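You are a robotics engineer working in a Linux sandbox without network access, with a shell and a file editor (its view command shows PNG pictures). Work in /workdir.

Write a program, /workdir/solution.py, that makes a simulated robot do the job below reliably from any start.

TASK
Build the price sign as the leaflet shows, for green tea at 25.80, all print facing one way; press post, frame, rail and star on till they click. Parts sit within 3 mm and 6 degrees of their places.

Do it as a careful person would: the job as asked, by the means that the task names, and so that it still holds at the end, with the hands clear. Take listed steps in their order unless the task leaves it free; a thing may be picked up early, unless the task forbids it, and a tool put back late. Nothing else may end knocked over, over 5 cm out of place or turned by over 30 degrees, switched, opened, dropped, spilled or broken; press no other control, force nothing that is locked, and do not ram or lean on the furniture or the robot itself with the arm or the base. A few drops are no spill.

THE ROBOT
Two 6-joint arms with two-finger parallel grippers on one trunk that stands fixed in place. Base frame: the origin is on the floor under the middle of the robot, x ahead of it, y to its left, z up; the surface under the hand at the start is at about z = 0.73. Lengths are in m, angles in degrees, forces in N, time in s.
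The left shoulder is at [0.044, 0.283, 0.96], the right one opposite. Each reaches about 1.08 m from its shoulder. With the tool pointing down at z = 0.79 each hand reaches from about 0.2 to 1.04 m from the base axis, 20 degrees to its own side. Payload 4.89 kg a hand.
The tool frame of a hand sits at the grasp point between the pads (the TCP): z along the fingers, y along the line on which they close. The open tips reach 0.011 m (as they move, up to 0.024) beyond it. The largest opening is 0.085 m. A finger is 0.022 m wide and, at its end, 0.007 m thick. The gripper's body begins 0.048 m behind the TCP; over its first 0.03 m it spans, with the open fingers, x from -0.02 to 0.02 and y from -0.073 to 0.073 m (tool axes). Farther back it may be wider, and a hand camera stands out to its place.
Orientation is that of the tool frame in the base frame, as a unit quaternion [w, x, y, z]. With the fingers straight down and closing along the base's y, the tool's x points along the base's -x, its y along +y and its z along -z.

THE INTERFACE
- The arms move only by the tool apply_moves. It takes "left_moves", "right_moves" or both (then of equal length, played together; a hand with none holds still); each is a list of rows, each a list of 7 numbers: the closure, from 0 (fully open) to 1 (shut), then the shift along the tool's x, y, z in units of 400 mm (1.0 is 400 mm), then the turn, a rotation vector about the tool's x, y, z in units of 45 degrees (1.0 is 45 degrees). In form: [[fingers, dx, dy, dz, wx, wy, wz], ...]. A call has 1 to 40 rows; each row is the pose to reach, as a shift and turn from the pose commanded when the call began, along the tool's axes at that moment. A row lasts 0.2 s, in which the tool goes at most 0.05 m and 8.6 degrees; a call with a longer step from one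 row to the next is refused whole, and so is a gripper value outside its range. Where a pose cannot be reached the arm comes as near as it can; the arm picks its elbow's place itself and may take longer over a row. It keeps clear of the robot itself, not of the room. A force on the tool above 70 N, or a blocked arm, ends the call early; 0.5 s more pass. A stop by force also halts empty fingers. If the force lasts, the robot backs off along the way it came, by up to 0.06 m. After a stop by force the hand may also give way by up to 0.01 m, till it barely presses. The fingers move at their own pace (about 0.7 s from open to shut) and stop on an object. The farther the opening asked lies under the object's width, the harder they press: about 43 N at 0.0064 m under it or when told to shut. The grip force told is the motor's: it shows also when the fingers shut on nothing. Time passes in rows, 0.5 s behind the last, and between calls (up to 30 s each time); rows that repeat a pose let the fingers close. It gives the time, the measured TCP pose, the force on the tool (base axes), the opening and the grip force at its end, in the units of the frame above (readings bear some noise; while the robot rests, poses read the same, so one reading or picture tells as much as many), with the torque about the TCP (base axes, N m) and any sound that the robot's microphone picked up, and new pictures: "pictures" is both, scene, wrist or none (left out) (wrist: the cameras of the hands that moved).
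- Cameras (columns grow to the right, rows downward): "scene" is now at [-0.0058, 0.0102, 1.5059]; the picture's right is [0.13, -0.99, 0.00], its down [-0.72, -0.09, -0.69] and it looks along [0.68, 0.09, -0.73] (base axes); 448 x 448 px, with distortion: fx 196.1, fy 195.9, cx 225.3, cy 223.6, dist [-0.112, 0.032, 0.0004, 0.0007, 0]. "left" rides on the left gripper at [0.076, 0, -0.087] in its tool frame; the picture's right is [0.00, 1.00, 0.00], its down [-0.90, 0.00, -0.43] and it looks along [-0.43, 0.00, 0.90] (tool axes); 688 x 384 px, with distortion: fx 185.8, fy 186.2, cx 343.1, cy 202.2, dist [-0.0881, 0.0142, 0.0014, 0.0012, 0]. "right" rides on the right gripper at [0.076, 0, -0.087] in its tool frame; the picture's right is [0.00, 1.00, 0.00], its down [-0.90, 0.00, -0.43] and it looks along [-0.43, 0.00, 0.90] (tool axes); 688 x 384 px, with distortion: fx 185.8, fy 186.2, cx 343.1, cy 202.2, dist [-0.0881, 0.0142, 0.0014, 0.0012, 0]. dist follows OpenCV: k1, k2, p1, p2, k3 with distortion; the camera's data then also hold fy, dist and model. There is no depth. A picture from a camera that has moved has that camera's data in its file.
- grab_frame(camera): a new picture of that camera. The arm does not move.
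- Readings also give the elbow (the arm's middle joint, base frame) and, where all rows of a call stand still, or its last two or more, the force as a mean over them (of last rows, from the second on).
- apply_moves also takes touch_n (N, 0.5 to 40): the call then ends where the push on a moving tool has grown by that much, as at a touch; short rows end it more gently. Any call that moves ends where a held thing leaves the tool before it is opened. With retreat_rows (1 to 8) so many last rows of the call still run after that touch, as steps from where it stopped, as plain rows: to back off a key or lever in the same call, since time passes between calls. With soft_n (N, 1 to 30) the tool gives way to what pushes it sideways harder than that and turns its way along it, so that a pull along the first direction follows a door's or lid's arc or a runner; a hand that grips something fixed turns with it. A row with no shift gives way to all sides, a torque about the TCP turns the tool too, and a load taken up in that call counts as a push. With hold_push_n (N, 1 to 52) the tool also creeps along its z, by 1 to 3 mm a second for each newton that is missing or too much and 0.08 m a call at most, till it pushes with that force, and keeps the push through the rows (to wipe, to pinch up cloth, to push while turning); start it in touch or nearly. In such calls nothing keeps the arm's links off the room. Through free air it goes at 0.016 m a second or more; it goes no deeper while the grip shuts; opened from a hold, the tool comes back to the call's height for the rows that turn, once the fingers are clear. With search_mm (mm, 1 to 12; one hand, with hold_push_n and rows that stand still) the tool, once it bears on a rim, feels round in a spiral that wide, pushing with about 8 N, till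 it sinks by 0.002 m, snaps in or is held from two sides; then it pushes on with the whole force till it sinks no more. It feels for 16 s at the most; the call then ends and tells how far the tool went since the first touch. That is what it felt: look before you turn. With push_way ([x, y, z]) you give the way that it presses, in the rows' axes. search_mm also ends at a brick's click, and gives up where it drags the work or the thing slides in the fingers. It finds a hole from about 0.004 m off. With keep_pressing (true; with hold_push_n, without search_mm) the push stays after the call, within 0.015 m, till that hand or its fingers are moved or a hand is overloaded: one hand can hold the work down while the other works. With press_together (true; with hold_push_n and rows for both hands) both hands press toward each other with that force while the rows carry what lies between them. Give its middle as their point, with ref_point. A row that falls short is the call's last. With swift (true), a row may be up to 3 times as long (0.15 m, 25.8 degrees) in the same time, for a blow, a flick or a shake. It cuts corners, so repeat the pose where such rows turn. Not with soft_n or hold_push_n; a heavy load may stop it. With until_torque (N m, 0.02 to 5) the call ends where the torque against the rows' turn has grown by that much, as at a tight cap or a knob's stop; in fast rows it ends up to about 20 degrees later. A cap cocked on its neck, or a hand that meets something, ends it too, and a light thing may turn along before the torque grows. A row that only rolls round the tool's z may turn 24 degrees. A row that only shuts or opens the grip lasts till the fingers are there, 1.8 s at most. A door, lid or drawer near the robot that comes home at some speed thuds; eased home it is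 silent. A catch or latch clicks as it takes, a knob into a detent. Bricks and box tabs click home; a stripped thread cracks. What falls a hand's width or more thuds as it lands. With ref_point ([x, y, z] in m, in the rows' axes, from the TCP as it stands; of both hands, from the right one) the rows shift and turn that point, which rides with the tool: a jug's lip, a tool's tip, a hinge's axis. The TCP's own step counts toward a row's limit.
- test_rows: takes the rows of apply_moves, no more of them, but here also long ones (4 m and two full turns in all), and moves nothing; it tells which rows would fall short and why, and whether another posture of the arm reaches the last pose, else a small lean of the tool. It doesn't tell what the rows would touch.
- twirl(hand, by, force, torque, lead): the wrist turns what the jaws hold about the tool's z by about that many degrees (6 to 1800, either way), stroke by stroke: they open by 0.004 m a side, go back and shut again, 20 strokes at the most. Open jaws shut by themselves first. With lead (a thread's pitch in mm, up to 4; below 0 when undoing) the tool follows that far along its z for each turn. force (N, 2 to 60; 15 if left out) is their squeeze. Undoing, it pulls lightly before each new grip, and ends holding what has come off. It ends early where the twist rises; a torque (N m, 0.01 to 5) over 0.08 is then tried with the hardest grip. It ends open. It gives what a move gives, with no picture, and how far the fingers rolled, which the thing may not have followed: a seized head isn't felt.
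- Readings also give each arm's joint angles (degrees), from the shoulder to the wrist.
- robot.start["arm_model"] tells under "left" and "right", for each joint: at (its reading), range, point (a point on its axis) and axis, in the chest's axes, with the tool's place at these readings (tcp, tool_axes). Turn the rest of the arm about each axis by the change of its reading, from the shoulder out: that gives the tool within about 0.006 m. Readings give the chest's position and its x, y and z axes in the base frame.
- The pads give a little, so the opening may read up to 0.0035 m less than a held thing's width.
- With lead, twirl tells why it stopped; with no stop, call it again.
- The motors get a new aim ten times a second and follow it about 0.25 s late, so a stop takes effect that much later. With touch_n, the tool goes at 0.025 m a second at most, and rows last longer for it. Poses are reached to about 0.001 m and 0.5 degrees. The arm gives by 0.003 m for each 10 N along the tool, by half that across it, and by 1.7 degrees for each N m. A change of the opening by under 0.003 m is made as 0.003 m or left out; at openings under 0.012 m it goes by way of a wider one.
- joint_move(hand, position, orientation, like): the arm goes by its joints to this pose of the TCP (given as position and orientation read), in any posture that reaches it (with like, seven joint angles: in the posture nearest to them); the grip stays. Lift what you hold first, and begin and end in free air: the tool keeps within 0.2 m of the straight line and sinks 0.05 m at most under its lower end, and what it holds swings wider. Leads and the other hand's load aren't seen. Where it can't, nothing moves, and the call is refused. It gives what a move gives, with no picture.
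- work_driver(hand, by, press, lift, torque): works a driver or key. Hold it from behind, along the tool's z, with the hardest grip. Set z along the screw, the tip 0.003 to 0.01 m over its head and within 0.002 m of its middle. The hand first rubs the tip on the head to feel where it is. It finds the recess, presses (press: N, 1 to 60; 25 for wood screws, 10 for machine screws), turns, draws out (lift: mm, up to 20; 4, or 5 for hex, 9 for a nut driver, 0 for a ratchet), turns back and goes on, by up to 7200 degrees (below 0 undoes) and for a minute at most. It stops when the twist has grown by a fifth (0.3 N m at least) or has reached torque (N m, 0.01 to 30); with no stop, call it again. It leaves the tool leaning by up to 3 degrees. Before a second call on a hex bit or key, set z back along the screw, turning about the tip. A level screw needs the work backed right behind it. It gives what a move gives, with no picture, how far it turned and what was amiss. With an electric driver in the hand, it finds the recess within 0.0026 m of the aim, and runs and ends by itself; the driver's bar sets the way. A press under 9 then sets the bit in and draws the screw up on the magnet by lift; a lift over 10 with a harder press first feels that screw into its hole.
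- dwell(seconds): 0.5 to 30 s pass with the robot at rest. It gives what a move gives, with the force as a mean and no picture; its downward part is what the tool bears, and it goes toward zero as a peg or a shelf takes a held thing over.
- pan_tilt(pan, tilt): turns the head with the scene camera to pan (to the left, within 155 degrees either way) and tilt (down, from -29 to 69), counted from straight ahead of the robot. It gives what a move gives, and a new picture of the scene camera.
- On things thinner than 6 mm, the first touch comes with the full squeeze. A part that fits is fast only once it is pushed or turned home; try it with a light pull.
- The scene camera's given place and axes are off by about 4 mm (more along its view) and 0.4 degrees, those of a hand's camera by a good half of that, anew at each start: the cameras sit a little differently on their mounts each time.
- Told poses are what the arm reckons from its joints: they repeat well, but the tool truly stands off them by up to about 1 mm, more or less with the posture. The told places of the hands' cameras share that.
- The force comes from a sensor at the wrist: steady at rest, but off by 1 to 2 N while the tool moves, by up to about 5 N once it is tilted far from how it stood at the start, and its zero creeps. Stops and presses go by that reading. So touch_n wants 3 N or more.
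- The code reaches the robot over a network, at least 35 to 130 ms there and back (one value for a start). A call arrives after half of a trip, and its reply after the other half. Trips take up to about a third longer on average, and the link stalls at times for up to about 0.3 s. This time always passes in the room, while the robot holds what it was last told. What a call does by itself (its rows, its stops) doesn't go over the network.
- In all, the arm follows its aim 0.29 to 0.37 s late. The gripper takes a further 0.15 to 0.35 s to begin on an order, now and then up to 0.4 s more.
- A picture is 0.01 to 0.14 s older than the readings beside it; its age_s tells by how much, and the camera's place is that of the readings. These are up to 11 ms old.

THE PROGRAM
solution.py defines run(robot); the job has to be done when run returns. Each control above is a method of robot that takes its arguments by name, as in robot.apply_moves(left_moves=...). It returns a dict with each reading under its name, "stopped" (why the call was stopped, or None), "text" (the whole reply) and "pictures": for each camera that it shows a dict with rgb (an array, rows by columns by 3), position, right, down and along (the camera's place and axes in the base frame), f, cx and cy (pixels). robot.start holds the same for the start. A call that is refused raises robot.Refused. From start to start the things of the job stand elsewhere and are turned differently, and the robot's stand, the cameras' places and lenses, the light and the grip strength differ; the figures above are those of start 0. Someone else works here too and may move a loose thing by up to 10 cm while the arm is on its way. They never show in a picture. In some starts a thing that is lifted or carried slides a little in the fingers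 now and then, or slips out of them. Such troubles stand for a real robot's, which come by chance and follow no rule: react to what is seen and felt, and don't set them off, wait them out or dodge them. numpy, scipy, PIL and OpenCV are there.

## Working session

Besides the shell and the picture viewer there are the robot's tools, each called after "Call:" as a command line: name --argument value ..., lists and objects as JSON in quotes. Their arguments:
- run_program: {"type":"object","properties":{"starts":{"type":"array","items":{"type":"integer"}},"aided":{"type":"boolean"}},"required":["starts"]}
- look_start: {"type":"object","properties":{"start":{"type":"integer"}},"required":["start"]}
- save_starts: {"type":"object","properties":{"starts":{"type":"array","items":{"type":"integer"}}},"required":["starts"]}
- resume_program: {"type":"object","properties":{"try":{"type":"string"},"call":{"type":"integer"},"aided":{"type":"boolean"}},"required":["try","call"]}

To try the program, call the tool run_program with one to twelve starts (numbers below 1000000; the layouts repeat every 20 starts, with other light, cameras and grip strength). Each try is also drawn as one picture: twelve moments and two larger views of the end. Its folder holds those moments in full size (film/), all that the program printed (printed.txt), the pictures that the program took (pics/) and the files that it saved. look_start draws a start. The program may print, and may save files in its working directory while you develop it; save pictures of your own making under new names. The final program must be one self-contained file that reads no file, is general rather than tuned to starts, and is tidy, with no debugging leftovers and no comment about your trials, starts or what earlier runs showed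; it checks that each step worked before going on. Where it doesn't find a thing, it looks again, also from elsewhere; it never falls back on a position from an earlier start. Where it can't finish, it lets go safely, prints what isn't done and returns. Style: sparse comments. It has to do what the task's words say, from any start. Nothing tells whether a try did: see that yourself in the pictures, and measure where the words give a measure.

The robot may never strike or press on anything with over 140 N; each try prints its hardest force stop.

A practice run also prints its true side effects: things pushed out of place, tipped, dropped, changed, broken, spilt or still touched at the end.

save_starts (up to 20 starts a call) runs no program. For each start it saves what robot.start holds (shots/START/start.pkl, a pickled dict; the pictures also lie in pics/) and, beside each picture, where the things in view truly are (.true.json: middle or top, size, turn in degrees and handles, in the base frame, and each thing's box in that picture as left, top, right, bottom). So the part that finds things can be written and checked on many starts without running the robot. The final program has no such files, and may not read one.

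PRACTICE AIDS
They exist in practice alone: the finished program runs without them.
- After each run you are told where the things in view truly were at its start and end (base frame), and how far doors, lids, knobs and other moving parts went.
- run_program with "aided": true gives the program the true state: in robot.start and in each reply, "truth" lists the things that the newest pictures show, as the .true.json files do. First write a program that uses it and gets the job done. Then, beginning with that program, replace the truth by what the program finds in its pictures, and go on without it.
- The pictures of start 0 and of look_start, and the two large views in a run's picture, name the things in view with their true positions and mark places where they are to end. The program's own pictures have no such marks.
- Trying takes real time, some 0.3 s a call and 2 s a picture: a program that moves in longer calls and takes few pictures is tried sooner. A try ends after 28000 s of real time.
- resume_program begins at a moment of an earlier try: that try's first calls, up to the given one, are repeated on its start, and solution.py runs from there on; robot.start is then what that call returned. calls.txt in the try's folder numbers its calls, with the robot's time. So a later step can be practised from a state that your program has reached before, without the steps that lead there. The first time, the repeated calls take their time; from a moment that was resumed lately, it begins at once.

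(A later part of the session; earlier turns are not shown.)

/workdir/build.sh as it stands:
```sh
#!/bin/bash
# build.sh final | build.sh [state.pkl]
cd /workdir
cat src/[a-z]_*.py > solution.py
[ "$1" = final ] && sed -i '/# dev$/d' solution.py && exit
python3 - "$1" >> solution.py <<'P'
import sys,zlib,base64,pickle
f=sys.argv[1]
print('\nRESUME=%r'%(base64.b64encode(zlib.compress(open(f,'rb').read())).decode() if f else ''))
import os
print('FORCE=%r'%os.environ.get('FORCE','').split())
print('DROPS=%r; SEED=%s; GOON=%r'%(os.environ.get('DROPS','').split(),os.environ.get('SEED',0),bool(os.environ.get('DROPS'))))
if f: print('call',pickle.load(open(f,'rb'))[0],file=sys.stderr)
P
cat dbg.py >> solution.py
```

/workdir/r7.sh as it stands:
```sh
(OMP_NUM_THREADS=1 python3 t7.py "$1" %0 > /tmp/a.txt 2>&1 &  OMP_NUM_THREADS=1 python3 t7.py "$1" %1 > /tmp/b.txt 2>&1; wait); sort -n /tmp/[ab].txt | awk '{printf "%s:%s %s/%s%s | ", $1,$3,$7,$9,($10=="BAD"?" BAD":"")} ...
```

```bash
cd /workdir && cat t7.py; cat dbg.py; ls runs | tail -30
```

```text
# t7.py [glob] [case numbers]: finder regression on the drops of earlier runs (first look_about after each trouble)
exec(open('dev.py').read())
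import re,os
def calls(V,c0,c1): return [n for n in V if c0<=(lambda d:d['call'] if isinstance(d,dict) else d.call)(dict.__getitem__(V,n))<=c1]
def cases(pat):
    for f in sorted(glob.glob(f'runs/{pat}/log.txt')):
        run=f.split('/')[1]; truth={}; c0=None; seen={}
        for l in open(f):
            m=re.match(r'\[(\d+)\] (.*)',l)
            if not m: continue
            c,t=int(m[1]),m[2]
            k=re.match(r'TRUTH moved (.*?) \[.*-> (\[.*\])',t)
            if k: truth[k[1]]=eval(k[2])
            if t.startswith('====='): tag=t.split()[1]
            if t.startswith('TROUBLE in mount_part'): c0=c
            k=re.match(r'search (\S+) \[',t)
            if k and c0 and k[1] in [s.name for s in STEPS] and NAMES[k[1]] in truth:
                seen[k[1]]=seen.get(k[1],0)+1
                if seen[k[1]]<=3 and c-c0<14: yield run,tag,k[1],c0,c,truth[NAMES[k[1]]]
                c0=c
def load(case):
    run,tag,name,c0,c,truth=case; V=ldrun(run); j=ldjob(run,tag); views=[V[n] for n in calls(V,c0+1,c)]
    j.poses=dict(views[0].poses); j.held={h:None for h in HANDS}; j.mistaken=[]; j.missed=[]
    return j,name,views
if __name__=='__main__':
    C=list(cases(sys.argv[1] if len(sys.argv)>1 else '01[5-9]*')); sel=sys.argv[2:]
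    for i,case in enumerate(C):
        if sel and not (str(i) in sel or sel[0]=='%%%d'%(i%2)): continue
        j,name,views=load(case); c=j.middle(name); t=time.time()
        T=j.search(name,views,c[:2,None]+[-0.18,0.18],j.seats(name) if hasattr(j,"seats") else [],loose=True)
        e=np.nan if T is None else np.linalg.norm(centre(name,T)-case[-1])*1e3
        print(i,case[0],name,case[4],len(views),'best %.2f err %.1f'%(max(j.scores,default=0),e),'' if e<4 else 'BAD off %.0f %s'%(np.linalg.norm((c-case[-1])[:2])*1e3,case[-1]),'%.0fs'%(time.time()-t),flush=True)


# ================= development only =================
import pickle as _pk, time as _tm, base64 as _b64, zlib as _zl, traceback as _tb
np.set_printoptions(precision=2, suppress=True, linewidth=200)
_D = dict(n=0, calls=0, job=None, t0=_tm.time(), truth={})
_NAMES={'foot':'sign foot','post':'sign post','frame':'sign frame','rail':'top rail','card':'green tea card','star':'orange star','full rack':'tile rack','tile rack':'tile rack','star rack':'post rack','card rack':'card rack','frame rest':'frame rest',
 '2':'figure two tile','5':'figure five tile','8':'figure eight tile','0':'figure zero tile','3':'figure three tile','6':'figure six tile','9':'figure nine tile','.':'point tile','yuan':'white currency tile'}
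def LOG(*a):
    with open('log.txt', 'a') as f: print('[%d]' % _D['calls'], *a, file=f)
def _six(T): return untwist(T) * np.r_[[1e3] * 3, [57.3] * 3]
def _state(j): return {k: v for k, v in vars(j).items() if k not in ('robot', 'arms', 'reply', 'heard', 'room')} | {'room': vars(j.room)}
def _plain(o):
    if isinstance(o, View): return ('View', getattr(o, 'n', -1))
    return o
class _Robot:
    def __init__(s, r): s.r, s.start, s.Refused = r, r.start, r.Refused
    def __getattr__(s, k):
        def call(**kw):
            _D['calls'] += 1
            try: out = getattr(s.r, k)(**kw)
            except s.Refused as e:
                LOG('REFUSED', k, e); raise
            for t in out.get('truth') or []:
                if isinstance(t, dict):
                    o = _D['truth'].get(t['name'])
                    if o and np.abs(np.array(o['centre']) - t['centre']).max() > 0.004 and t['name'] not in [_NAMES[h[0]] for h in _D['job'].held.values() if h]:
                        LOG('TRUTH moved', t['name'], o['centre'], o['yaw'], '->', t['centre'], t['yaw'], t['tilt'])
                    _D['truth'][t['name']] = t
            extra = {a: b for a, b in out.items() if 'hear' in a and b}
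            if (out.get('stopped') and 'as was asked' not in out['stopped']) or any(extra.values()) or 'short' in out['text'] or 'search_mm' in kw:
                LOG('   reply', {a: b for a, b in kw.items() if 'moves' not in a}, out['stopped'], [l for l in out['text'].split('\n') if l.split(':')[0] not in out][:3], extra)
            _D['last'] = out; _D['ws'] = _D.get('ws', [])[-3:] + [(out.get('left_width'), out.get('right_width'))]
            return out
        return call
def _wrap(cls, name, after=None, before=None):
    old = getattr(cls, name)
    def new(self, *a, **k):
        if before: before(self, *a, **k)
        try: r = old(self, *a, **k)
        except Trouble as e:
            LOG('TROUBLE in', name, e, *([_D['ws'][:3]] if name == 'pinch' else [])); raise
        if after: after(self, r, *a, **k)
        return r
    setattr(cls, name, new)
def _view(self, v, camera, picture):
    v.n = _D['n']; _D['n'] += 1
    d = dict(vars(v), hidden=vars(v.hidden), rgb=None, raw=cv2.imencode('.png', picture['rgb'])[1], gains=np.median(self.tints[camera], axis=0) if self.tints[camera] else 1.0,
             poses=dict(self.poses), held=dict(self.held), tools=dict(self.tool), call=_D['calls'])
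    with open('views.pkl', 'ab') as f: _pk.dump(d, f)
_wrap(Rig, 'view', _view)
_adjust = adjust
def adjust(items, *a, **k):
    x, q = _adjust(items, *a, **k)
    names = [next((n for n, t in THINGS.items() if t.shape is s), '?') for _, s, _ in items]
    if not _D.get('quiet'):
        LOG('  fit', ' '.join('%s@%d:%.2f' % (n, v.n, k) for n, (v, _, _), k in zip(names, items, q)), *(np.round(c * np.r_[[1e3] * 3, [57.3] * 3], 1) for c in x.reshape(-1, 6)))
    with open('fits.pkl', 'ab') as f: _pk.dump([(v.n, n, g(0 * x), g(x)) for n, (v, _, g) in zip(names, items)], f)
    _D['q'] = q
    return x, q
def _where(j, name, T=None):
    if T is None and name not in j.poses: return 'none'
    T = j.poses[name] if T is None else T; b = THINGS[name].solid; c = apply(T, ((b.c - b.h).min(0) + (b.c + b.h).max(0)) / 2)
    t = _D['truth'].get(_NAMES.get(name))
    return '%s yaw %.1f lean %.1f' % (np.round(c * 1e3, 1), heading(T), lean(T)) + (' truth %s %s' % (t['centre'], t['yaw']) if t else '')
_wrap(Bench, 'search', lambda s, r, name, *a, **k: (_D.update(quiet=0), LOG('search', name, getattr(s, 'scores', ''), _where(s, name, r) if r is not None else None)), lambda s, *a, **k: _D.update(quiet=1))
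_wrap(Bench, 'refit', lambda s, r, name, *a, **k: LOG('refit', name, '%.2f' % r, _where(s, name)))
_wrap(Bench, 'calibrate', lambda s, r, h: LOG('calibrate', h, r, _where(s, 'foot')))
_wrap(Bench, 'read_tiles', lambda s, r, h: LOG('read', r, [(m, np.round(s.poses[m][:2, 3], 2)) for m in PRICE if m in s.poses]))
_wrap(Job, 'pinch', lambda s, r, name, hand, g, w, *a, **k: LOG('took', name, hand, 'cost %.2f open %.0f' % (g.cost, w * 1e3), 'width %.1f' % (s.width[hand] * 1e3), s.force[hand]))
for _n in 'travel insert close_up pick_up show_print hand_over measure meet find_again find_sign set_foot sort_tiles'.split(): _wrap(Job, _n)
_wrap(Job, 'shows', lambda s, r, name, *a: LOG('shows', name, r, _where(s, name)))
_wrap(Job, 'meet', lambda s, r, hand, *a: LOG('met', hand, r, 'tool', s.tool[hand][:3, 3], 'z', s.tool[hand][:3, 2]))
_wrap(Job, 'hand_over', lambda s, r, hand, *a: LOG('handed over to', r, s.width))
_wrap(Job, 'read_print', lambda s, r, name, views: LOG('print', name, name not in s.unread, [np.round([print_match(name, s.poses[name] @ F, v, s.standing([name])) for v in views], 2) for F in THINGS[name].flips]))
_wrap(Job, 'find_again', lambda s, r, name, *a: LOG('found again', name, 'stray' if name in s.stray else 'known', _where(s, name)))
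def _save(j, tag):
    LOG('=====', tag, 'robot t', j.reply.get('time'), 'real %.0f' % (_tm.time() - _D['t0']))
    _pk.dump((_D['calls'], _D['n'], _state(j)), open('state_%s.pkl' % tag, 'wb'))
_wrap(Job, 'mount_part', None, lambda s, step, again: _save(s, step.name + ('_%d' % again if again else '')))
def _note(self, what, step, hand, goal):
    LOG(what, step.name, 'off goal', (self.tool[hand][:3, 3] - goal[:3, 3]) * 1e3, 'force', self.force[hand], 'width %.1f' % (self.width[hand] * 1e3), bool(self.reply['stopped']))
Job.note = _note
Job.note2 = lambda s, name, T, views: LOG('final', name, [np.round(np.sort(digit_scores(v, T))[-2:], 2) if name in GLYPHS else round(float(print_match(name, T, v, s.standing([name], True))), 2) for v in views])
_prepare = Job.prepare
Job.prepare = lambda s: None if s.poses else _prepare(s)
# forced troubles, to practise the fallbacks
_aligner = Job.aligner
def _offaligner(self, step, hand):
    align = _aligner(self, step, hand)
    if 'offset:' + step.name not in FORCE: return align
    def off():
        r = align(); n, g = self.held[hand]; self.held[hand] = (n, mm(2.5, 3.2) @ g); return r
    return off
Job.aligner = _offaligner
_press = Job.press_home
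def _nopress(self, hand, forces):
    if self.held[hand] and 'nopress:' + self.held[hand][0] in FORCE: return
    _press(self, hand, forces)
Job.press_home = _nopress
_wrap(Job, 'press_on_top', lambda s, r, name: LOG('pressed on top', name, s.clicked()))
_wrap(Job, 'nudge', lambda s, r, name: LOG('nudged', name, s.tool['left'][:3, 3], s.tool['right'][:3, 3]))
_wrap(Job, 'put_away', lambda s, r, *a: LOG('put away'))
_insert = Job.insert
def _shiftinsert(self, step, hand, again):
    if 'shift:' + step.name in FORCE:
        FORCE.remove('shift:' + step.name); c = pose(self.middle('foot')); LOG('FORCED shift')
        for n in self.built: self.poses[n] = mm(25, -45) @ c @ turn('z', 12) @ inv(c) @ self.poses[n]
    if 'stuck:' + step.name in FORCE and again < 3: raise Trouble('forced')
    return _insert(self, step, hand, again)
Job.insert = _shiftinsert
def _restore(j):
    if not RESUME: return False
    _D['calls'], _D['n'], st = _pk.loads(_zl.decompress(_b64.b64decode(RESUME)))
    room = st.pop('room'); vars(j).update(st); vars(j.room).update(room); j.read(j.robot.start)
    return True
_init = Rig.__init__
def _newinit(self, robot):
    _init(self, _Robot(robot)); _D['job'] = self; _restore(self)
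Rig.__init__ = _newinit
# deliberate drops, to practise the recovery
_follow = Rig.follow
def _dropfollow(self, hand, path, **o):
    load = self.held[hand]
    rng = _D.setdefault('rng', np.random.default_rng(int(abs(self.robot.start['left_position'][0]) * 1e4) + SEED))
    if load and load[0] + '?' in DROPS:
        DROPS.remove(load[0] + '?')
        if rng.random() < 0.4: DROPS.append(load[0])
    if load and load[0] in DROPS and len(path) > 7 and not o and not self.held[OTHER[hand]]:
        DROPS.remove(load[0]); k = int(rng.integers(2, len(path) + 1))
        _follow(self, hand, path[:k]); LOG('DELIBERATE DROP', load[0], self.carried(hand)[:3, 3])
        self.held[hand] = None; self.fingers(hand, self.width[hand] + 0.012); self.read(self.robot.dwell(seconds=1.0)); self.held[hand] = load
        self.fingers(hand, 0.0); LOG('still held'); return _follow(self, hand, path[k:])
    return _follow(self, hand, path, **o)
Rig.follow = _dropfollow
_persist = Job.persist
def _goon(self, name, action):
    if name in self.built: return
    if vars(self).pop('first_lost', None): self.find_again(name, 0, self.seats(name))
    try: _persist(self, name, action)
    except Trouble as e:
        LOG('GAVE UP', name, e); print('gave up', name, e)
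        if not (GOON and (name in PRICE or name == 'card')): raise
        self.clear_hands()
Job.persist = _goon
_run = run
def run(robot):
    try: _run(robot)
    except Exception:
        LOG(_tb.format_exc()); print(_tb.format_exc()[-600:])
    _save(_D['job'], 'end')
022_start51
022_start52
022_start53
022_start54
022_start55
022_start56
022_start57
022_start58
022_start59
023_start60
023_start62
023_start63
023_start67
023_start69
023_start74
024_start69
025_start61
025_start65
025_start68
025_start87
025_start89
025_start94
026_start61
026_start64
026_start65
026_start66
026_start70
026_start71
026_start72
026_start73
```

```bash
cd /workdir; time (bash r7.sh '025*'; echo; echo OLD; SRC=src_026 bash r7.sh '025*')
```

```text
0:post 0.93/1.9 | 1:post 1.01/1.6 | 2:post 1.02/2.0 | 3:. 1.50/2.4 | 4:. 1.51/144.0 BAD | 5:5 1.47/1.0 | 6:5 1.43/224.1 BAD | 7:5 1.52/128.4 BAD | 8:yuan 1.42/1.6 | 9:yuan 1.41/101.7 BAD | 10:yuan 1.43/102.2 BAD | 11:rail 1.50/1.0 | 12:star 1.25/1.0 | 13:star 1.25/237.0 BAD | 14:post 1.19/1.5 | 15:post 1.09/1.0 | 16:frame 1.24/2.3 | 17:. 1.28/1.8 | 18:5 0.78/1.6 | 19:5 1.07/2.3 | 20:5 0.27/nan BAD | 21:yuan 1.08/17.2 BAD | 22:yuan 1.14/3.7 | 23:card 1.25/0.4 | 24:star 1.32/2.3 | 25:post 1.07/1.5 | 26:frame 1.14/2.5 | 27:. 1.42/1.0 | 28:yuan 1.10/1.0 | 29:yuan 1.08/140.4 BAD | 30:card 0.77/1.7 | 31:rail 1.43/1.3 | 32:star 1.21/0.8 | 33:. 1.47/3.5 | 34:5 1.39/0.8 | 35:yuan 1.30/1.4 | 36:card 0.79/1.7 | 37:rail 1.43/1.1 | 38:star 1.28/3.8 | 39:frame 1.17/4.1 BAD | 40:. 1.49/0.7 | 41:yuan 1.41/1.3 | 42:card 1.07/1.5 | 43:card 1.14/1.0 | 44:star 1.01/2.4 | 
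OLD
0:post 0.93/1.9 | 1:post 1.01/1.6 | 2:post 1.02/2.0 | 3:. 1.50/2.4 | 4:. 1.51/144.0 BAD | 5:5 1.47/1.0 | 6:5 1.43/224.1 BAD | 7:5 1.52/128.4 BAD | 8:yuan 1.42/1.6 | 9:yuan 1.41/101.7 BAD | 10:yuan 1.43/102.2 BAD | 11:rail 1.50/1.0 | 12:star 1.25/1.0 | 13:star 1.25/237.0 BAD | 14:post 1.19/1.5 | 15:post 1.09/1.0 | 16:frame 1.24/2.3 | 17:. 1.28/1.8 | 18:5 0.78/1.6 | 19:5 1.07/2.3 | 20:5 -0.58/nan BAD | 21:yuan 0.82/13.5 BAD | 22:yuan 0.84/10.3 BAD | 23:card 1.25/0.4 | 24:star 1.32/2.3 | 25:post 1.07/1.5 | 26:frame 1.14/2.5 | 27:. 1.42/1.0 | 28:yuan 0.10/nan BAD | 29:yuan 1.08/140.4 BAD | 30:card 0.77/1.7 | 31:rail 1.43/1.3 | 32:star 1.21/0.8 | 33:. 1.47/3.5 | 34:5 1.39/0.8 | 35:yuan 1.30/1.4 | 36:card 0.79/1.7 | 37:rail 1.43/1.1 | 38:star 1.28/3.8 | 39:frame 1.17/4.1 BAD | 40:. 1.49/0.7 | 41:yuan 1.41/1.3 | 42:card 1.07/1.5 | 43:card 1.14/1.0 | 44:star 1.01/2.4 | 
real	1m58.907s
user	3m44.533s
sys	0m6.533s
```

```bash
cd /workdir && grep -n "^DROPS\|^FORCE" solution.py; cat sm.sh; cp -r src src_027
```

```text
2077:FORCE=[]
2078:DROPS=['post?', 'frame?', '2?', '5?', '.', '8?', '0?', 'yuan', 'card?', 'rail?', 'star?']; SEED=11; GOON=True
#!/bin/bash
# sm.sh runprefix : one-line-per-event summary of the recoveries
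for d in /workdir/runs/$1*; do echo "## $(basename $d)"; grep -E "DELIBERATE|left the tool|GAVE|TROUBLE in (mount_part|set_foot|sort_tiles|find_again|find_sign|put_away|pinch)|handed|put away|pressed on|Traceback|Error|REFUSED|^\[[0-9]+\] search [^ ]+ off" $d/log.txt | grep -v "has left the" | sed -E 's/DELIBERATE DROP ([^ ]+).*/DROP \1/; s/ +reply.*left the tool.*/ SLIP/; s/TROUBLE in [a-z_]+ //; s/handed over to.*/ho/; s/ off goal.*//' | cut -c1-110 | tr '\n' ';' | cut -c1-${2:-1500}; echo; done
```

```bash
cd /workdir && DROPS='post? frame? 2? 5? . 8? 0? yuan card? rail? star?' SEED=11 ./build.sh && python3 -m py_compile solution.py && grep -n "^DROPS" solution.py
```

```text
2095:DROPS=['post?', 'frame?', '2?', '5?', '.', '8?', '0?', 'yuan', 'card?', 'rail?', 'star?']; SEED=11; GOON=True
```

Call:
run_program --starts '[61,66,72,73]' --aided true

```text
start 61: the program ran to its end; ended at 1635 s after 763 calls; force stops 0; side effects: none; picture: runs/027_start61/film.png
truly, at the start (base frame, m): sign foot middle [0.51, 0.062, 0.746], turned -66.0 degrees; figure eight tile middle [0.47, -0.094, 0.768], turned -88.0 degrees; point tile middle [0.474, -0.202, 0.768], turned -88.0 degrees; figure two tile middle [0.475, -0.256, 0.768], turned -88.0 degrees; figure zero tile middle [0.527, -0.114, 0.79], turned -88.0 degrees; white currency tile middle [0.529, -0.172, 0.79], turned -88.0 degrees; figure five tile middle [0.532, -0.288, 0.79], turned -88.0 degrees; green tea card middle [0.579, 0.355, 0.766], turned -90.0 degrees; sign post middle [0.618, -0.255, 0.74], turned -17.0 degrees; sign frame middle [0.769, 0.393, 0.803], turned 176.0 degrees; top rail middle [0.467, 0.339, 0.743], turned -96.0 degrees; orange star middle [0.706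, -0.179, 0.772], turned -88.0 degrees; figure nine tile middle [0.531, -0.23, 0.79], turned -88.0 degrees; frame rest middle [0.695, 0.355, 0.747], turned -90.0 degrees; figure six tile middle [0.477, -0.31, 0.768], turned -88.0 degrees; tile rack middle [0.502, -0.201, 0.752], turned -88.0 degrees
truly, at the end (base frame, m): sign foot middle [0.45, 0.071, 0.746], turned 180.0 degrees; figure eight tile middle [0.439, 0.087, 0.856], turned 180.0 degrees; point tile middle [0.47, 0.087, 0.856], turned -180.0 degrees; figure two tile middle [0.544, 0.087, 0.856], turned -180.0 degrees; figure zero tile middle [0.396, 0.088, 0.856], turned -180.0 degrees; white currency tile middle [0.355, 0.087, 0.856], turned 180.0 degrees; figure five tile middle [0.502, 0.088, 0.856], turned -180.0 degrees; green tea card middle [0.604, 0.193, 0.737], turned -99.0 degrees; sign post middle [0.45, 0.071, 0.779], turned 0.0 degrees; sign frame middle [0.45, 0.071, 0.874], turned -180.0 degrees; top rail middle [0.45, 0.057, 0.953], turned 180.0 degrees; orange star middle [0.45, 0.057, 0.987], turned -179.0 degrees; figure six tile middle [0.476, -0.31, 0.768], turned -89.0 degrees; peach tea card middle [0.529, 0.355, 0.766], turned -90.0 degrees; figure nine tile middle [0.529, -0.23, 0.79], turned -88.0 degrees; card rack middle [0.554, 0.355, 0.742], turned -90.0 degrees
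gave up card no way to take the card
In doubt: the print of the card was not seen on the sign's front.

start 66: the program ran to its end; ended at 2088 s after 945 calls; force stops 0; side effects: tile two on the floor; picture: runs/027_start66/film.png
truly, at the start (base frame, m): sign foot middle [0.661, 0.144, 0.746], turned 106.0 degrees; figure eight tile middle [0.611, -0.08, 0.768], turned -97.0 degrees; point tile middle [0.598, -0.188, 0.768], turned -97.0 degrees; figure two tile middle [0.591, -0.241, 0.768], turned -97.0 degrees; figure zero tile middle [0.664, -0.108, 0.79], turned -97.0 degrees; white currency tile middle [0.657, -0.166, 0.79], turned -97.0 degrees; figure five tile middle [0.643, -0.281, 0.79], turned -97.0 degrees; green tea card middle [0.645, 0.389, 0.766], turned -86.0 degrees; sign post middle [0.592, 0.0, 0.74], turned -171.0 degrees; sign frame middle [0.742, 0.416, 0.813], turned -96.0 degrees; top rail middle [0.514, 0.314, 0.743], turned 89.0 degrees; orange star middle [0.759, -0.192, 0.772], turned -95.0 degrees; figure nine tile middle [0.65, -0.223, 0.79], turned -97.0 degrees; figure three tile middle [0.604, -0.134, 0.768], turned -97.0 degrees; figure six tile middle [0.585, -0.295, 0.768], turned -97.0 degrees; tile rack middle [0.625, -0.191, 0.752], turned -97.0 degrees
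truly, at the end (base frame, m): sign foot middle [0.381, 0.021, 0.746], turned -179.0 degrees; figure eight tile middle [0.369, 0.036, 0.856], turned -180.0 degrees; point tile middle [0.4, 0.036, 0.856], turned -180.0 degrees; figure zero tile middle [0.327, 0.036, 0.856], turned -180.0 degrees; white currency tile middle [0.286, 0.036, 0.856], turned -180.0 degrees; figure five tile middle [0.431, 0.036, 0.856], turned -180.0 degrees; green tea card middle [0.381, 0.007, 0.918], turned -180.0 degrees; sign post middle [0.381, 0.021, 0.779], turned 0.0 degrees; sign frame middle [0.381, 0.02, 0.874], turned -180.0 degrees; top rail middle [0.381, 0.006, 0.953], turned 0.0 degrees; orange star middle [0.381, 0.006, 0.987], turned -180.0 degrees; peach tea card middle [0.595, 0.386, 0.766], turned -86.0 degrees; figure six tile middle [0.582, -0.295, 0.768], turned -97.0 degrees; card rack middle [0.62, 0.388, 0.742], turned -86.0 degrees; cup holder middle [0.545, -0.595, 0.745], turned -90.0 degrees; figure nine tile middle [0.647, -0.223, 0.79], turned -97.0 degrees
gave up 2 the 2 is not where it was
In doubt: the print of the 2 was not seen on the sign's front.

start 72: the program ran to its end; ended at 1612 s after 812 calls; force stops 0; side effects: none; picture: runs/027_start72/film.png
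truly, at the start (base frame, m): sign foot middle [0.657, -0.044, 0.746], turned 100.0 degrees; figure eight tile middle [0.534, -0.218, 0.768], turned -84.0 degrees; point tile middle [0.545, -0.325, 0.768], turned -84.0 degrees; figure two tile middle [0.55, -0.379, 0.768], turned -84.0 degrees; figure zero tile middle [0.592, -0.233, 0.79], turned -84.0 degrees; white currency tile middle [0.598, -0.291, 0.79], turned -84.0 degrees; figure five tile middle [0.609, -0.406, 0.79], turned -84.0 degrees; green tea card middle [0.582, 0.295, 0.766], turned -90.0 degrees; sign post middle [0.543, 0.059, 0.74], turned 109.0 degrees; sign frame middle [0.764, 0.303, 0.803], turned 9.0 degrees; top rail middle [0.473, 0.178, 0.743], turned -85.0 degrees; orange star middle [0.695, -0.309, 0.772], turned -93.0 degrees; frame rest middle [0.695, 0.255, 0.747], turned -90.0 degrees; figure nine tile middle [0.603, -0.349, 0.79], turned -84.0 degrees; peach tea card middle [0.532, 0.295, 0.766], turned -90.0 degrees; figure six tile middle [0.555, -0.433, 0.768], turned -84.0 degrees
truly, at the end (base frame, m): sign foot middle [0.381, -0.07, 0.746], turned -180.0 degrees; figure eight tile middle [0.369, -0.055, 0.856], turned -180.0 degrees; point tile middle [0.4, -0.054, 0.856], turned -180.0 degrees; figure two tile middle [0.475, -0.054, 0.856], turned -180.0 degrees; figure zero tile middle [0.326, -0.055, 0.856], turned -180.0 degrees; white currency tile middle [0.285, -0.055, 0.856], turned -180.0 degrees; figure five tile middle [0.431, -0.055, 0.856], turned -180.0 degrees; green tea card middle [0.381, -0.085, 0.918], turned -180.0 degrees; sign post middle [0.381, -0.07, 0.779], turned -90.0 degrees; sign frame middle [0.381, -0.07, 0.874], turned -180.0 degrees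; top rail middle [0.381, -0.084, 0.953], turned -180.0 degrees; orange star middle [0.381, -0.084, 0.987], turned -180.0 degrees; figure six tile middle [0.554, -0.433, 0.768], turned -84.0 degrees; peach tea card middle [0.532, 0.295, 0.766], turned -90.0 degrees; figure nine tile middle [0.601, -0.349, 0.79], turned -84.0 degrees; figure three tile middle [0.537, -0.272, 0.768], turned -84.0 degrees

start 73: the program ran to its end; ended at 1376 s after 697 calls; force stops 0; side effects: none; picture: runs/027_start73/film.png
truly, at the start (base frame, m): sign foot middle [0.779, 0.028, 0.746], turned -179.0 degrees; figure eight tile middle [0.638, -0.184, 0.768], turned -76.0 degrees; point tile middle [0.664, -0.289, 0.768], turned -76.0 degrees; figure two tile middle [0.677, -0.341, 0.768], turned -76.0 degrees; figure zero tile middle [0.697, -0.191, 0.79], turned -76.0 degrees; white currency tile middle [0.711, -0.247, 0.79], turned -76.0 degrees; figure five tile middle [0.739, -0.36, 0.79], turned -76.0 degrees; green tea card middle [0.743, 0.281, 0.766], turned -85.0 degrees; sign post middle [0.628, -0.05, 0.74], turned 70.0 degrees; sign frame middle [0.848, 0.29, 0.813], turned -98.0 degrees; top rail middle [0.625, 0.248, 0.743], turned -84.0 degrees; orange star middle [0.839, -0.335, 0.772], turned -89.0 degrees; figure six tile middle [0.69, -0.394, 0.768], turned -76.0 degrees; figure nine tile middle [0.725, -0.303, 0.79], turned -76.0 degrees; tile rack middle [0.691, -0.282, 0.752], turned -76.0 degrees; figure three tile middle [0.651, -0.236, 0.768], turned -76.0 degrees
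truly, at the end (base frame, m): sign foot middle [0.455, 0.06, 0.746], turned 180.0 degrees; figure eight tile middle [0.445, 0.076, 0.856], turned 179.0 degrees; point tile middle [0.475, 0.075, 0.856], turned 180.0 degrees; figure two tile middle [0.549, 0.075, 0.856], turned 180.0 degrees; figure zero tile middle [0.401, 0.076, 0.856], turned 180.0 degrees; white currency tile middle [0.36, 0.076, 0.856], turned 180.0 degrees; figure five tile middle [0.507, 0.075, 0.856], turned 180.0 degrees; green tea card middle [0.455, 0.046, 0.918], turned 180.0 degrees; sign post middle [0.455, 0.06, 0.779], turned -1.0 degrees; sign frame middle [0.455, 0.06, 0.874], turned 180.0 degrees; top rail middle [0.455, 0.046, 0.953], turned 0.0 degrees; orange star middle [0.455, 0.046, 0.987], turned 178.0 degrees; figure six tile middle [0.69, -0.394, 0.768], turned -75.0 degrees; figure three tile middle [0.651, -0.236, 0.768], turned -76.0 degrees; figure nine tile middle [0.725, -0.303, 0.79], turned -76.0 degrees
```

```bash
cd /workdir; bash sm.sh 027 2500
```

```text
## 027_start61
[66] DROP post;[90] SLIP;[92] the grip on the post missed [(0.0848, 0.0852), (0.0121, 0.0852), (0.0848, 0.0852)];[92] the grip on the post missed;[127] ho;[140] ho;[196] DROP .;[217] the . is not where it was;[291] SLIP;[339] DROP 0;[384] ho;[397] ho;[425] DROP yuan;[481] DROP card;[500] no way to take the card;[521] the card is not where it was;[538] no way to take the card;[556] no way to take the card;[575] no way to take the card;[593] no way to take the card;[612] no way to take the card;[612] GAVE UP card no way to take the card;[624] DROP rail;[673] pressed on top rail True;[684] SLIP;[705] SLIP;[739] ho;

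## 027_start66
[66] DROP post;[107] ho;[165] DROP .;[202] ho;[229] DROP 2;[272] the 2 is not where it was;[307] the 2 is not where it was;[343] the 2 is not where it was;[379] the 2 is not where it was;[415] the 2 is not where it was;[451] the 2 is not where it was;[490] the 2 is not where it was;[490] GAVE UP 2 the 2 is not where it was;[551] DROP 0;[590] ho;[609] the print of the yuan is not where it was;[633] DROP yuan;[661] SLIP;[697] ho;[733] DROP card;[753] the card is not where it was;[770] the card is not where it was;[797] SLIP;[839] ho;[868] DROP rail;

## 027_start72
[67] DROP post;[108] ho;[167] DROP .;[205] ho;[211] SLIP;[250] ho;[251] SLIP;[297] ho;[310] ho;[337] SLIP;[369] SLIP;[407] ho;[463] DROP 8;[506] ho;[567] DROP yuan;[607] ho;[660] SLIP;[684] SLIP;[734] DROP star;[777] ho;[790] ho;

## 027_start73
[93] DROP frame;[133] ho;[163] DROP .;[200] ho;[229] DROP 2;[272] ho;[285] ho;[312] DROP 5;[356] ho;[434] DROP yuan;[478] ho;[491] ho;[526] DROP card;[571] ho;[641] DROP star;[691] pressed on top star True;
```

View /workdir/runs/027_start61/film.png

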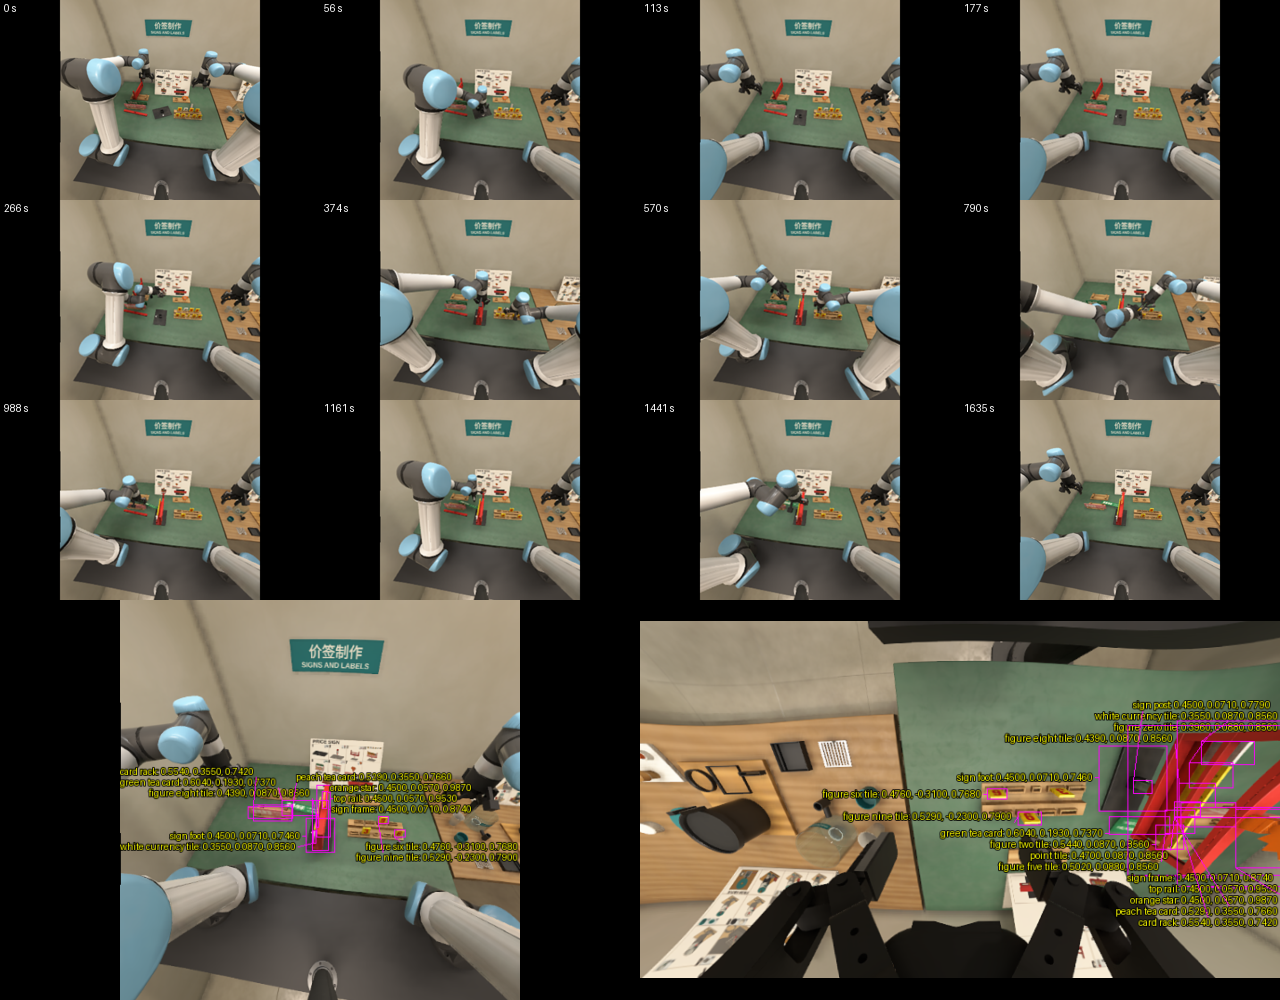

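```bash
cd /workdir && grep -vE "^\[[0-9]+\]   fit" runs/027_start61/log.txt | awk -F'[][]' '$2>=478 && $2<=615' | cut -c1-220 | head -70; echo; grep -vE "^\[[0-9]+\]   fit" runs/027_start66/log.txt | awk -F'[][]' '$2>=222 && $2<=275' | cut -c1-220 | head -30
```

```text
[478] took card left cost 0.00 open 24 width 4.1 [-0.1 -0.6  0. ]
[481] DELIBERATE DROP card [0.54 0.26 0.92]
[482] TRUTH moved green tea card [0.536, 0.256, 0.947] -120.0 -> [0.586, 0.232, 0.747] -110.0 124
[482]    reply {} None [] {'heard': 'thud'}
[484] TROUBLE in travel the card has left the left hand
[484] TROUBLE in insert the card has left the left hand
[484] TROUBLE in mount_part the card has left the left hand
[495] search card rack [0.96 0.96 0.36 0.35 0.27 0.22 0.2 ] [554.6 355.3 763. ] yaw -90.5 lean 0.4 truth [0.554, 0.355, 0.742] -90.0
[495] search card [0.38 0.27 0.27 0.53 0.31 0.35 0.41 0.3  0.23 0.88 0.84 0.83 0.83 0.61 0.57] [586.6 230.7 747.6] yaw -110.0 lean 55.5 truth [0.587, 0.231, 0.747] -110.0
[495] found again card stray [586.6 230.7 747.6] yaw -110.0 lean 55.5 truth [0.587, 0.231, 0.747] -110.0
[495] ===== card robot t 994.7 real 945
[500] refit card 0.50 [586.8 231.5 748.2] yaw -110.2 lean 56.2 truth [0.587, 0.231, 0.747] -110.0
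[500] print card True [array([0.52, 0.43]), array([-0.63, -0.27]), array([0., 0.]), array([0., 0.])]
[500] TROUBLE in pick_up no way to take the card
[500] TROUBLE in mount_part no way to take the card
[508] search card rack [1.12 1.12 0.53 0.61 0.3  0.32 0.25] [554.6 355.7 763.2] yaw -90.5 lean 0.5 truth [0.554, 0.355, 0.742] -90.0
[508] search card [0.75 0.75 0.27 0.37 0.47 0.25 0.34 0.17 0.18 0.75 0.75 0.74 0.72 0.65 0.63] None
[517] search card rack [1.07 1.08 0.48 0.27 0.21 0.3  0.17] [554.7 355.6 763.1] yaw -90.4 lean 0.4 truth [0.554, 0.355, 0.742] -90.0
[517] search card [ 0.85  0.85  0.27  0.44  0.47  0.33  0.34  0.28  0.17  0.86  0.84  0.83  0.82 -0.15 -0.16] [587.2 230.9 747.4] yaw 70.0 lean 56.0 truth [0.587, 0.231, 0.747] -110.0
[517] found again card stray [587.2 230.9 747.4] yaw -110.0 lean 124.0 truth [0.587, 0.231, 0.747] -110.0
[517] ===== card_1 robot t 1054.7 real 1003
[521] refit card 0.00 [587.2 230.9 747.4] yaw -110.0 lean 124.0 truth [0.587, 0.231, 0.747] -110.0
[521] TROUBLE in close_up the card is not where it was
[521] TROUBLE in pick_up the card is not where it was
[521] TROUBLE in mount_part the card is not where it was
[529] search card rack [1.   1.01 0.48 0.54 0.22 0.2  0.23] [554.8 355.5 763.5] yaw -90.4 lean 0.4 truth [0.554, 0.355, 0.742] -90.0
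[529] search card [0.96 0.96 0.27 0.57 0.51 0.51 0.33 0.37 0.25 0.91 0.91 0.89 0.86 0.34 0.45] [586.9 231.1 748.9] yaw -110.0 lean 124.7 truth [0.587, 0.231, 0.747] -110.0
[529] found again card stray [586.9 231.1 748.9] yaw -110.0 lean 124.7 truth [0.587, 0.231, 0.747] -110.0
[529] ===== card_2 robot t 1086.0 real 1032
[533] refit card 0.49 [587.6 231.5 748.2] yaw -110.1 lean 124.8 truth [0.587, 0.231, 0.747] -110.0
[533] print card True [array([0.4 , 0.44]), array([-0.75, -0.79]), array([0., 0.]), array([0., 0.])]
[537] TRUTH moved green tea card [0.587, 0.231, 0.747] -110.0 -> [0.588, 0.226, 0.746] -109.0 121
[538] nudged card [0.61 0.34 0.83] [ 0.4  -0.4   1.08]
[538] TROUBLE in pick_up no way to take the card
[538] TROUBLE in mount_part no way to take the card
[547] search card rack [1.08 1.08 0.47 0.45 0.23 0.17 0.26] [554.8 355.6 762.9] yaw -90.5 lean 0.2 truth [0.554, 0.355, 0.742] -90.0
[547] search card [1.06 1.06 0.27 0.36 0.59 0.36 0.38 0.36 0.3  1.06 1.05 1.05 1.02 0.92 0.88] [588.1 226.6 747.7] yaw -109.1 lean 122.0 truth [0.588, 0.226, 0.746] -109.0
[547] found again card stray [588.1 226.6 747.7] yaw -109.1 lean 122.0 truth [0.588, 0.226, 0.746] -109.0
[547] ===== card_3 robot t 1131.9 real 1080
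[551] refit card 0.59 [588.6 227.1 747.1] yaw -109.4 lean 122.3 truth [0.588, 0.226, 0.746] -109.0
[551] print card True [array([0.38, 0.45]), array([-0.7 , -0.33]), array([0., 0.]), array([0., 0.])]
[555] TRUTH moved green tea card [0.588, 0.226, 0.746] -109.0 -> [0.581, 0.234, 0.749] -113.0 128
[556] nudged card [0.6  0.19 0.81] [ 0.4  -0.4   1.08]
[556] TROUBLE in pick_up no way to take the card
[556] TROUBLE in mount_part no way to take the card
[566] search card rack [1.1  1.1  0.43 0.55 0.23 0.24 0.23] [554.6 355.9 763. ] yaw -90.5 lean 0.2 truth [0.554, 0.355, 0.742] -90.0
[566] search card [0.92 0.92 0.27 0.41 0.3  0.18 0.28 0.19 0.17 0.91 0.91 0.89 0.89] [583.4 232.7 748.8] yaw -112.4 lean 124.8 truth [0.584, 0.233, 0.748] -112.0
[566] found again card stray [583.4 232.7 748.8] yaw -112.4 lean 124.8 truth [0.584, 0.233, 0.748] -112.0
[566] ===== card_4 robot t 1189.8 real 1136
[570] refit card 0.35 [579.5 234.7 746.3] yaw -111.7 lean 134.9 truth [0.584, 0.233, 0.748] -112.0
[570] print card False [array([0., 0.]), array([0., 0.]), array([0., 0.]), array([0., 0.])]
[574] TRUTH moved green tea card [0.584, 0.233, 0.748] -112.0 -> [0.59, 0.227, 0.746] -108.0 121
[575] nudged card [0.58 0.3  0.83] [ 0.4  -0.4   1.08]
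[575] TROUBLE in pick_up no way to take the card
[575] TROUBLE in mount_part no way to take the card
[584] search card rack [1.08 1.08 0.51 0.19 0.2  0.15 0.22] [554.6 355.6 763.5] yaw -90.4 lean 0.5 truth [0.554, 0.355, 0.742] -90.0
[584] search card [0.63 0.63 0.27 0.56 0.45 0.5  0.45 0.3  0.37 0.94 0.92 0.9  0.88 0.6  0.34] [589.7 226.6 748.3] yaw 71.8 lean 57.8 truth [0.59, 0.227, 0.746] -108.0
[584] found again card stray [589.7 226.6 748.3] yaw 71.8 lean 57.8 truth [0.59, 0.227, 0.746] -108.0
[584] ===== card_5 robot t 1238.8 real 1190
[588] refit card 0.51 [590.2 226.8 747.5] yaw 71.8 lean 57.5 truth [0.59, 0.227, 0.746] -108.0
[588] print card True [array([0.39, 0.44]), array([-0.75, -0.81]), array([0., 0.]), array([0., 0.])]
[592] TRUTH moved green tea card [0.59, 0.227, 0.746] -108.0 -> [0.594, 0.2, 0.744] -105.0 115
[593] nudged card [0.62 0.33 0.83] [ 0.4  -0.4   1.08]
[593] TROUBLE in pick_up no way to take the card
[593] TROUBLE in mount_part no way to take the card
[602] search card rack [1.11 1.11 0.52 0.43 0.24 0.19 0.22] [554.6 355.7 762.9] yaw -90.7 lean 0.4 truth [0.554, 0.355, 0.742] -90.0
[602] search card [0.51 0.52 0.27 0.34 0.56 0.33 0.27 0.31 0.16 1.   0.98 0.95 0.94] [593.7 200.7 744.9] yaw 74.1 lean 64.7 truth [0.594, 0.2, 0.744] -105.0
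[602] found again card stray [593.7 200.7 744.9] yaw 74.1 lean 64.7 truth [0.594, 0.2, 0.744] -105.0
[602] ===== card_6 robot t 1287.7 real 1240
[607] refit card 0.55 [594.1 201.2 744.5] yaw 74.1 lean 63.6 truth [0.594, 0.2, 0.744] -105.0

[223] refit 2 0.68 [ 590.3 -241.   768.7] yaw -96.6 lean 0.6 truth [0.591, -0.241, 0.768] -97.0
[226] took 2 right cost 0.40 open 26 width 6.0 [ 0.5 -0.1  0. ]
[229] DELIBERATE DROP 2 [ 0.52 -0.07  0.98]
[230] TRUTH moved figure two tile [0.518, -0.066, 1.013] -149.0 -> [0.236, -0.229, 0.763] 159.0 63
[230]    reply {} None [] {'heard': 'thud, thud'}
[231] TRUTH moved figure two tile [0.236, -0.229, 0.763] 159.0 -> [0.494, -0.448, 0.003] -152.0 90
[231]    reply {'seconds': 1.0} None [] {'heard': 'thud, thud'}
[232] TROUBLE in travel the 2 has left the right hand
[232] TROUBLE in insert the 2 has left the right hand
[232] TROUBLE in mount_part the 2 has left the right hand
[245] search tile rack [1.23 1.23 0.45 0.45 0.45 0.33 0.36] [ 624.7 -191.5  752.5] yaw -97.2 lean 0.1 truth [0.625, -0.191, 0.752] -97.0
[245] search 2 [0.35 0.27 0.27] None
[256] search tile rack [1.23 1.23 0.52 0.53 0.33 0.36 0.28] [ 624.7 -191.7  752.5] yaw -97.2 lean 0.1 truth [0.625, -0.191, 0.752] -97.0
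[256] search 2 [0.48 0.27 0.27 0.65 0.62 0.6  0.6  0.38 0.57] None
[270] search tile rack [1.23 1.23 0.53 0.37 0.45 0.42 0.41] [ 624.7 -191.6  752.4] yaw -97.2 lean 0.1 truth [0.625, -0.191, 0.752] -97.0
[270] search 2 [ 0.48  0.27  0.27 -0.82 -0.82 -0.86 -0.88 -0.85] [ 587.7 -242.7  769.2] yaw -89.5 lean 5.0 truth [0.494, -0.448, 0.003] -152.0
[270] found again 2 known [ 587.7 -242.7  769.2] yaw -89.5 lean 5.0 truth [0.494, -0.448, 0.003] -152.0
[270] ===== 2 robot t 534.4 real 514
[272] refit 2 0.00 [ 587.7 -242.7  769.2] yaw -89.5 lean 5.0 truth [0.494, -0.448, 0.003] -152.0
[272] TROUBLE in close_up the 2 is not where it was
[272] TROUBLE in pick_up the 2 is not where it was
[272] TROUBLE in mount_part the 2 is not where it was
```

```bash
cd /workdir && cat dev.py | head -80; cat t15.py; cat showplan.py
```

```text
import glob,pickle,json,time,sys
src=''.join(open(f).read() for f in sorted(glob.glob('/workdir/'+__import__('os').environ.get('SRC','src')+'/[a-y]_*.py')))
exec(compile(src,'src','exec'),globals())
np.set_printoptions(precision=4,suppress=True,linewidth=170)
def q2T(p,q): return pose(p,Rotation.from_quat([q[1],q[2],q[3],q[0]]).as_matrix())
def picT(p):
    u,_,vt=np.linalg.svd(np.array([p['right'],p['down'],p['along']]).T); return pose(p['position'],u@vt)
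def ldv(f,hand='left',corr=np.eye(4)):
    d=pickle.load(open(f,'rb')); p=d['pic']; l=d['last']
    tool=q2T(l[hand+'_position'],l[hand+'_orientation'])
    hid=hand_boxes(l[hand+'_width'],False).at(tool) if 'hand_boxes' in globals() else None
    v=View(p,picT(p)@corr,hand,tool,hid); v.raw=p['rgb']; v.truth=d['truth']; return v
def draw(v,things,sc=3,crop=None,gam=0.7,boxes=None,pad=15,sets=None):
    im=cv2.resize((255*(getattr(v,'raw',v.rgb)/255.)**gam).astype(np.uint8),None,fx=sc,fy=sc,interpolation=cv2.INTER_CUBIC)
    al=[]
    for s,T in things:
        e=Edges(v,s,inv(v.T)@T,Boxes(),2); al.append(e.uv)
        _,w=e.match(np.zeros(len(e.p)),0.7) if len(e.p) else (0,[])
        for uv,o,ww in zip(e.uv,e.outline,w):
            cv2.circle(im,tuple(np.round(((uv+.5)*sc-.5)*8).astype(int)),8,((0,255,255) if o else (255,255,0)) if ww>0.25 else (0,0,255),-1,cv2.LINE_AA,3)
    if boxes is not None:
        for c,h,R in zip(boxes.c,boxes.h,boxes.R):
            for k in range(3):
                t,a,b=np.roll(np.eye(3),-k,axis=0)
                for n in (a+b,a-b,b-a,-a-b):
                    P=c+(h*(n+np.linspace(-1,1,12)[:,None]*t))@R.T
                    P=P[apply(inv(v.T),P)[:,2]>0.01]
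                    if len(P)>1: cv2.polylines(im,[np.clip((v.project(P)+.5)*sc-.5,-9000,9000).astype(np.int32)],False,(255,0,255),1)
    if crop=='auto':
        a=np.concatenate(al)
        crop=[*np.maximum(a.min(0)-pad,0),*(a.max(0)+pad)] if len(a) else None
    if crop is not None: im=im[int(crop[1]*sc):int(crop[3]*sc),int(crop[0]*sc):int(crop[2]*sc)]
    return im
def sheet(ims,name='a',W=1600):
    rows=[[]]
    for i in ims:
        i=i[:,:W]
        if sum(j.shape[1]+4 for j in rows[-1])+i.shape[1]>W and rows[-1]: rows.append([])
        rows[-1].append(i)
    out=[]
    for r in rows:
        H=max(i.shape[0] for i in r)+4; a=np.hstack([cv2.copyMakeBorder(i,0,H-i.shape[0],0,4,0) for i in r]); out.append(a)
    W=max(a.shape[1] for a in out)
    cv2.imwrite(f'/workdir/v/{name}.png',np.vstack([cv2.copyMakeBorder(a,0,0,0,W-a.shape[1],0) for a in out])[:,:,::-1])
def edge_report(shape,items,minn=6):
    # per straight edge: best shift along its two normals, in mm
    keys={}
    for v,C in items:
        e=Edges(v,shape,C,Boxes(),3)
        if not len(e.p): continue
        g,w=e.match(np.zeros(len(e.p)),1.2)
        for j,i in enumerate(e.index):
            p=shape.p[i]; t=shape.t[i]; k=(tuple(np.round((p-t*(p@t))*1000,1)+0.),tuple(np.round(t,2)+0.))
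            J=[((v.pixels(apply(C,p+1e-3*n))-e.uv[j])@e.n[j]) for n in (shape.n1[i],shape.n2[i])]
            keys.setdefault(k,[shape.n1[i],shape.n2[i],[]])[2].append((*J,g[j],w[j]))
    for k,(n1,n2,r) in sorted(keys.items(),key=lambda a:(a[0][1],a[0][0])):
        r=np.array(r); w=r[:,3]
        if w.sum()<minn: continue
        H=r[:,:2].T@(r[:,:2]*w[:,None])+np.eye(2)*0.3; d=np.linalg.solve(H,r[:,:2].T@(w*r[:,2])); sd=np.sqrt(np.diag(np.linalg.inv(H)))*0.6
        print('xyz'[int(np.argmax(np.abs(k[1])))],np.array(k[0]),'->',np.round(np.array(k[0])+d[0]*n1+d[1]*n2,1),'sd',np.round(np.abs(sd[0]*n1+sd[1]*n2),1),'n',int(w.sum()),'/',len(w))
def rect(v,T,ax,val,ur,vr,res=0.25,gam=0.7,tick=10,flip=False):
    # plane of T's frame: ax = 'xz' etc, the third coordinate = val (mm)
    a=np.arange(ur[0],ur[1],res); b=np.arange(vr[1],vr[0],-res)
    P=np.full((len(b),len(a),3),float(val)); P[...,'xyz'.index(ax[0])]=a[None]; P[...,'xyz'.index(ax[1])]=b[:,None]
    m=v.project(apply(T,P*MM)).astype(np.float32)
    im=cv2.remap((255*(getattr(v,'raw',v.rgb)/255.)**gam).astype(np.uint8),m[...,0],m[...,1],cv2.INTER_CUBIC)
    if tick:
        for u in np.arange(np.ceil(ur[0]/tick)*tick,ur[1],tick):
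            x=int(round((u-ur[0])/res))
            if u%(2*tick)==0 or tick/res>30: cv2.putText(im,'%d'%u,(x-8,10),0,0.35,(255,255,0),1)
            for w in np.arange(np.ceil(vr[0]/tick)*tick,vr[1],tick):
                y=int(round((vr[1]-w)/res)); cv2.drawMarker(im,(x,y),(0,255,255),0,3)
        for w in np.arange(np.ceil(vr[0]/tick)*tick,vr[1],tick): cv2.putText(im,'%d'%w,(0,int((vr[1]-w)/res)+3),0,0.35,(255,255,0),1)
    return im
def rawfit(shape,T,vs,spread=[.003]*3+[.02]*3,reach=8,others=None):
    x,q,C,_=adjust([(v,shape,(lambda x,v=v: inv(v.T)@T@twist(x))) for v in vs],spread,others,reach); return T@twist(x),q
def mkview(d):
    v=View.__new__(View); v.__dict__.update(d); b=Boxes(); b.__dict__.update(d['hidden']); v.hidden=b; v.rgb=v.rgb.astype(np.float32); return v
def ldsurvey(f):
    vs,ext=pickle.load(open(f,'rb')); return [mkview(d) for d in vs],ext
from dev import *
run=sys.argv[1]; name=sys.argv[2]; c0,c1=int(sys.argv[3]),int(sys.argv[4])
V=ldrun(run); F=ldfits(run); ims=[]
for n in sorted(V):
    d=dict.__getitem__(V,n); call=d['call'] if isinstance(d,dict) else d.call
    if c0<=call<=c1:
        v=V[n]
        fs=[i for f in F for i in f if i[0]==n and i[1]==name]
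        if not fs: continue
        T=v.T@fs[-1][3]
        print(n,call,v.hand,[round(float(print_match(name,T@Fl,v,Boxes())),2) for Fl in THINGS[name].flips])
        ims.append(draw(v,[(THINGS[name].shape,T)],5,'auto',pad=12)); 
        e=Edges(v,THINGS[name].shape,inv(v.T)@T,Boxes(),2); a=e.uv
        ims.append(draw(v,[],5,[*np.maximum(a.min(0)-12,0),*(a.max(0)+12)]))
sheet(ims)
# showplan.py run tag name call_from call_to : views with the part's pose and the planned pinch
exec(open('dev.py').read())
run,tag,name,c0,c1=sys.argv[1:6]
V=ldrun(run); j=ldjob(run,tag); ns=[n for n in V if int(c0)<=(lambda d:d['call'] if isinstance(d,dict) else d.call)(dict.__getitem__(V,n))<=int(c1)]
vs=[V[n] for n in ns]; j.poses=dict(vs[-1].poses); j.held={h:None for h in HANDS}; T=j.poses[name]
step=[s for s in STEPS if s.name==name][0]; targets=[j.poses[step.guides[0]]@p for p in step.places]
p=j.plan(name,targets,step.depth+0.02) or j.plan_any(name,targets,step.depth+0.02)
print(ns,p and (p[0],round(p[1].cost,2),p[1].width,p[2],'tips',apply(p[1].T,[0,0,tip(p[1].width)])*1e3,'axes',p[1].T[:3,:3].T.round(2).tolist()))
sheet([draw(v,[(THINGS[name].shape,T)],int(sys.argv[6]) if len(sys.argv)>6 else 3,'auto',pad=25,boxes=hand_boxes(p[1].width).pick([0,4]).at(T@p[1].T) if p else None) for v in vs])
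```

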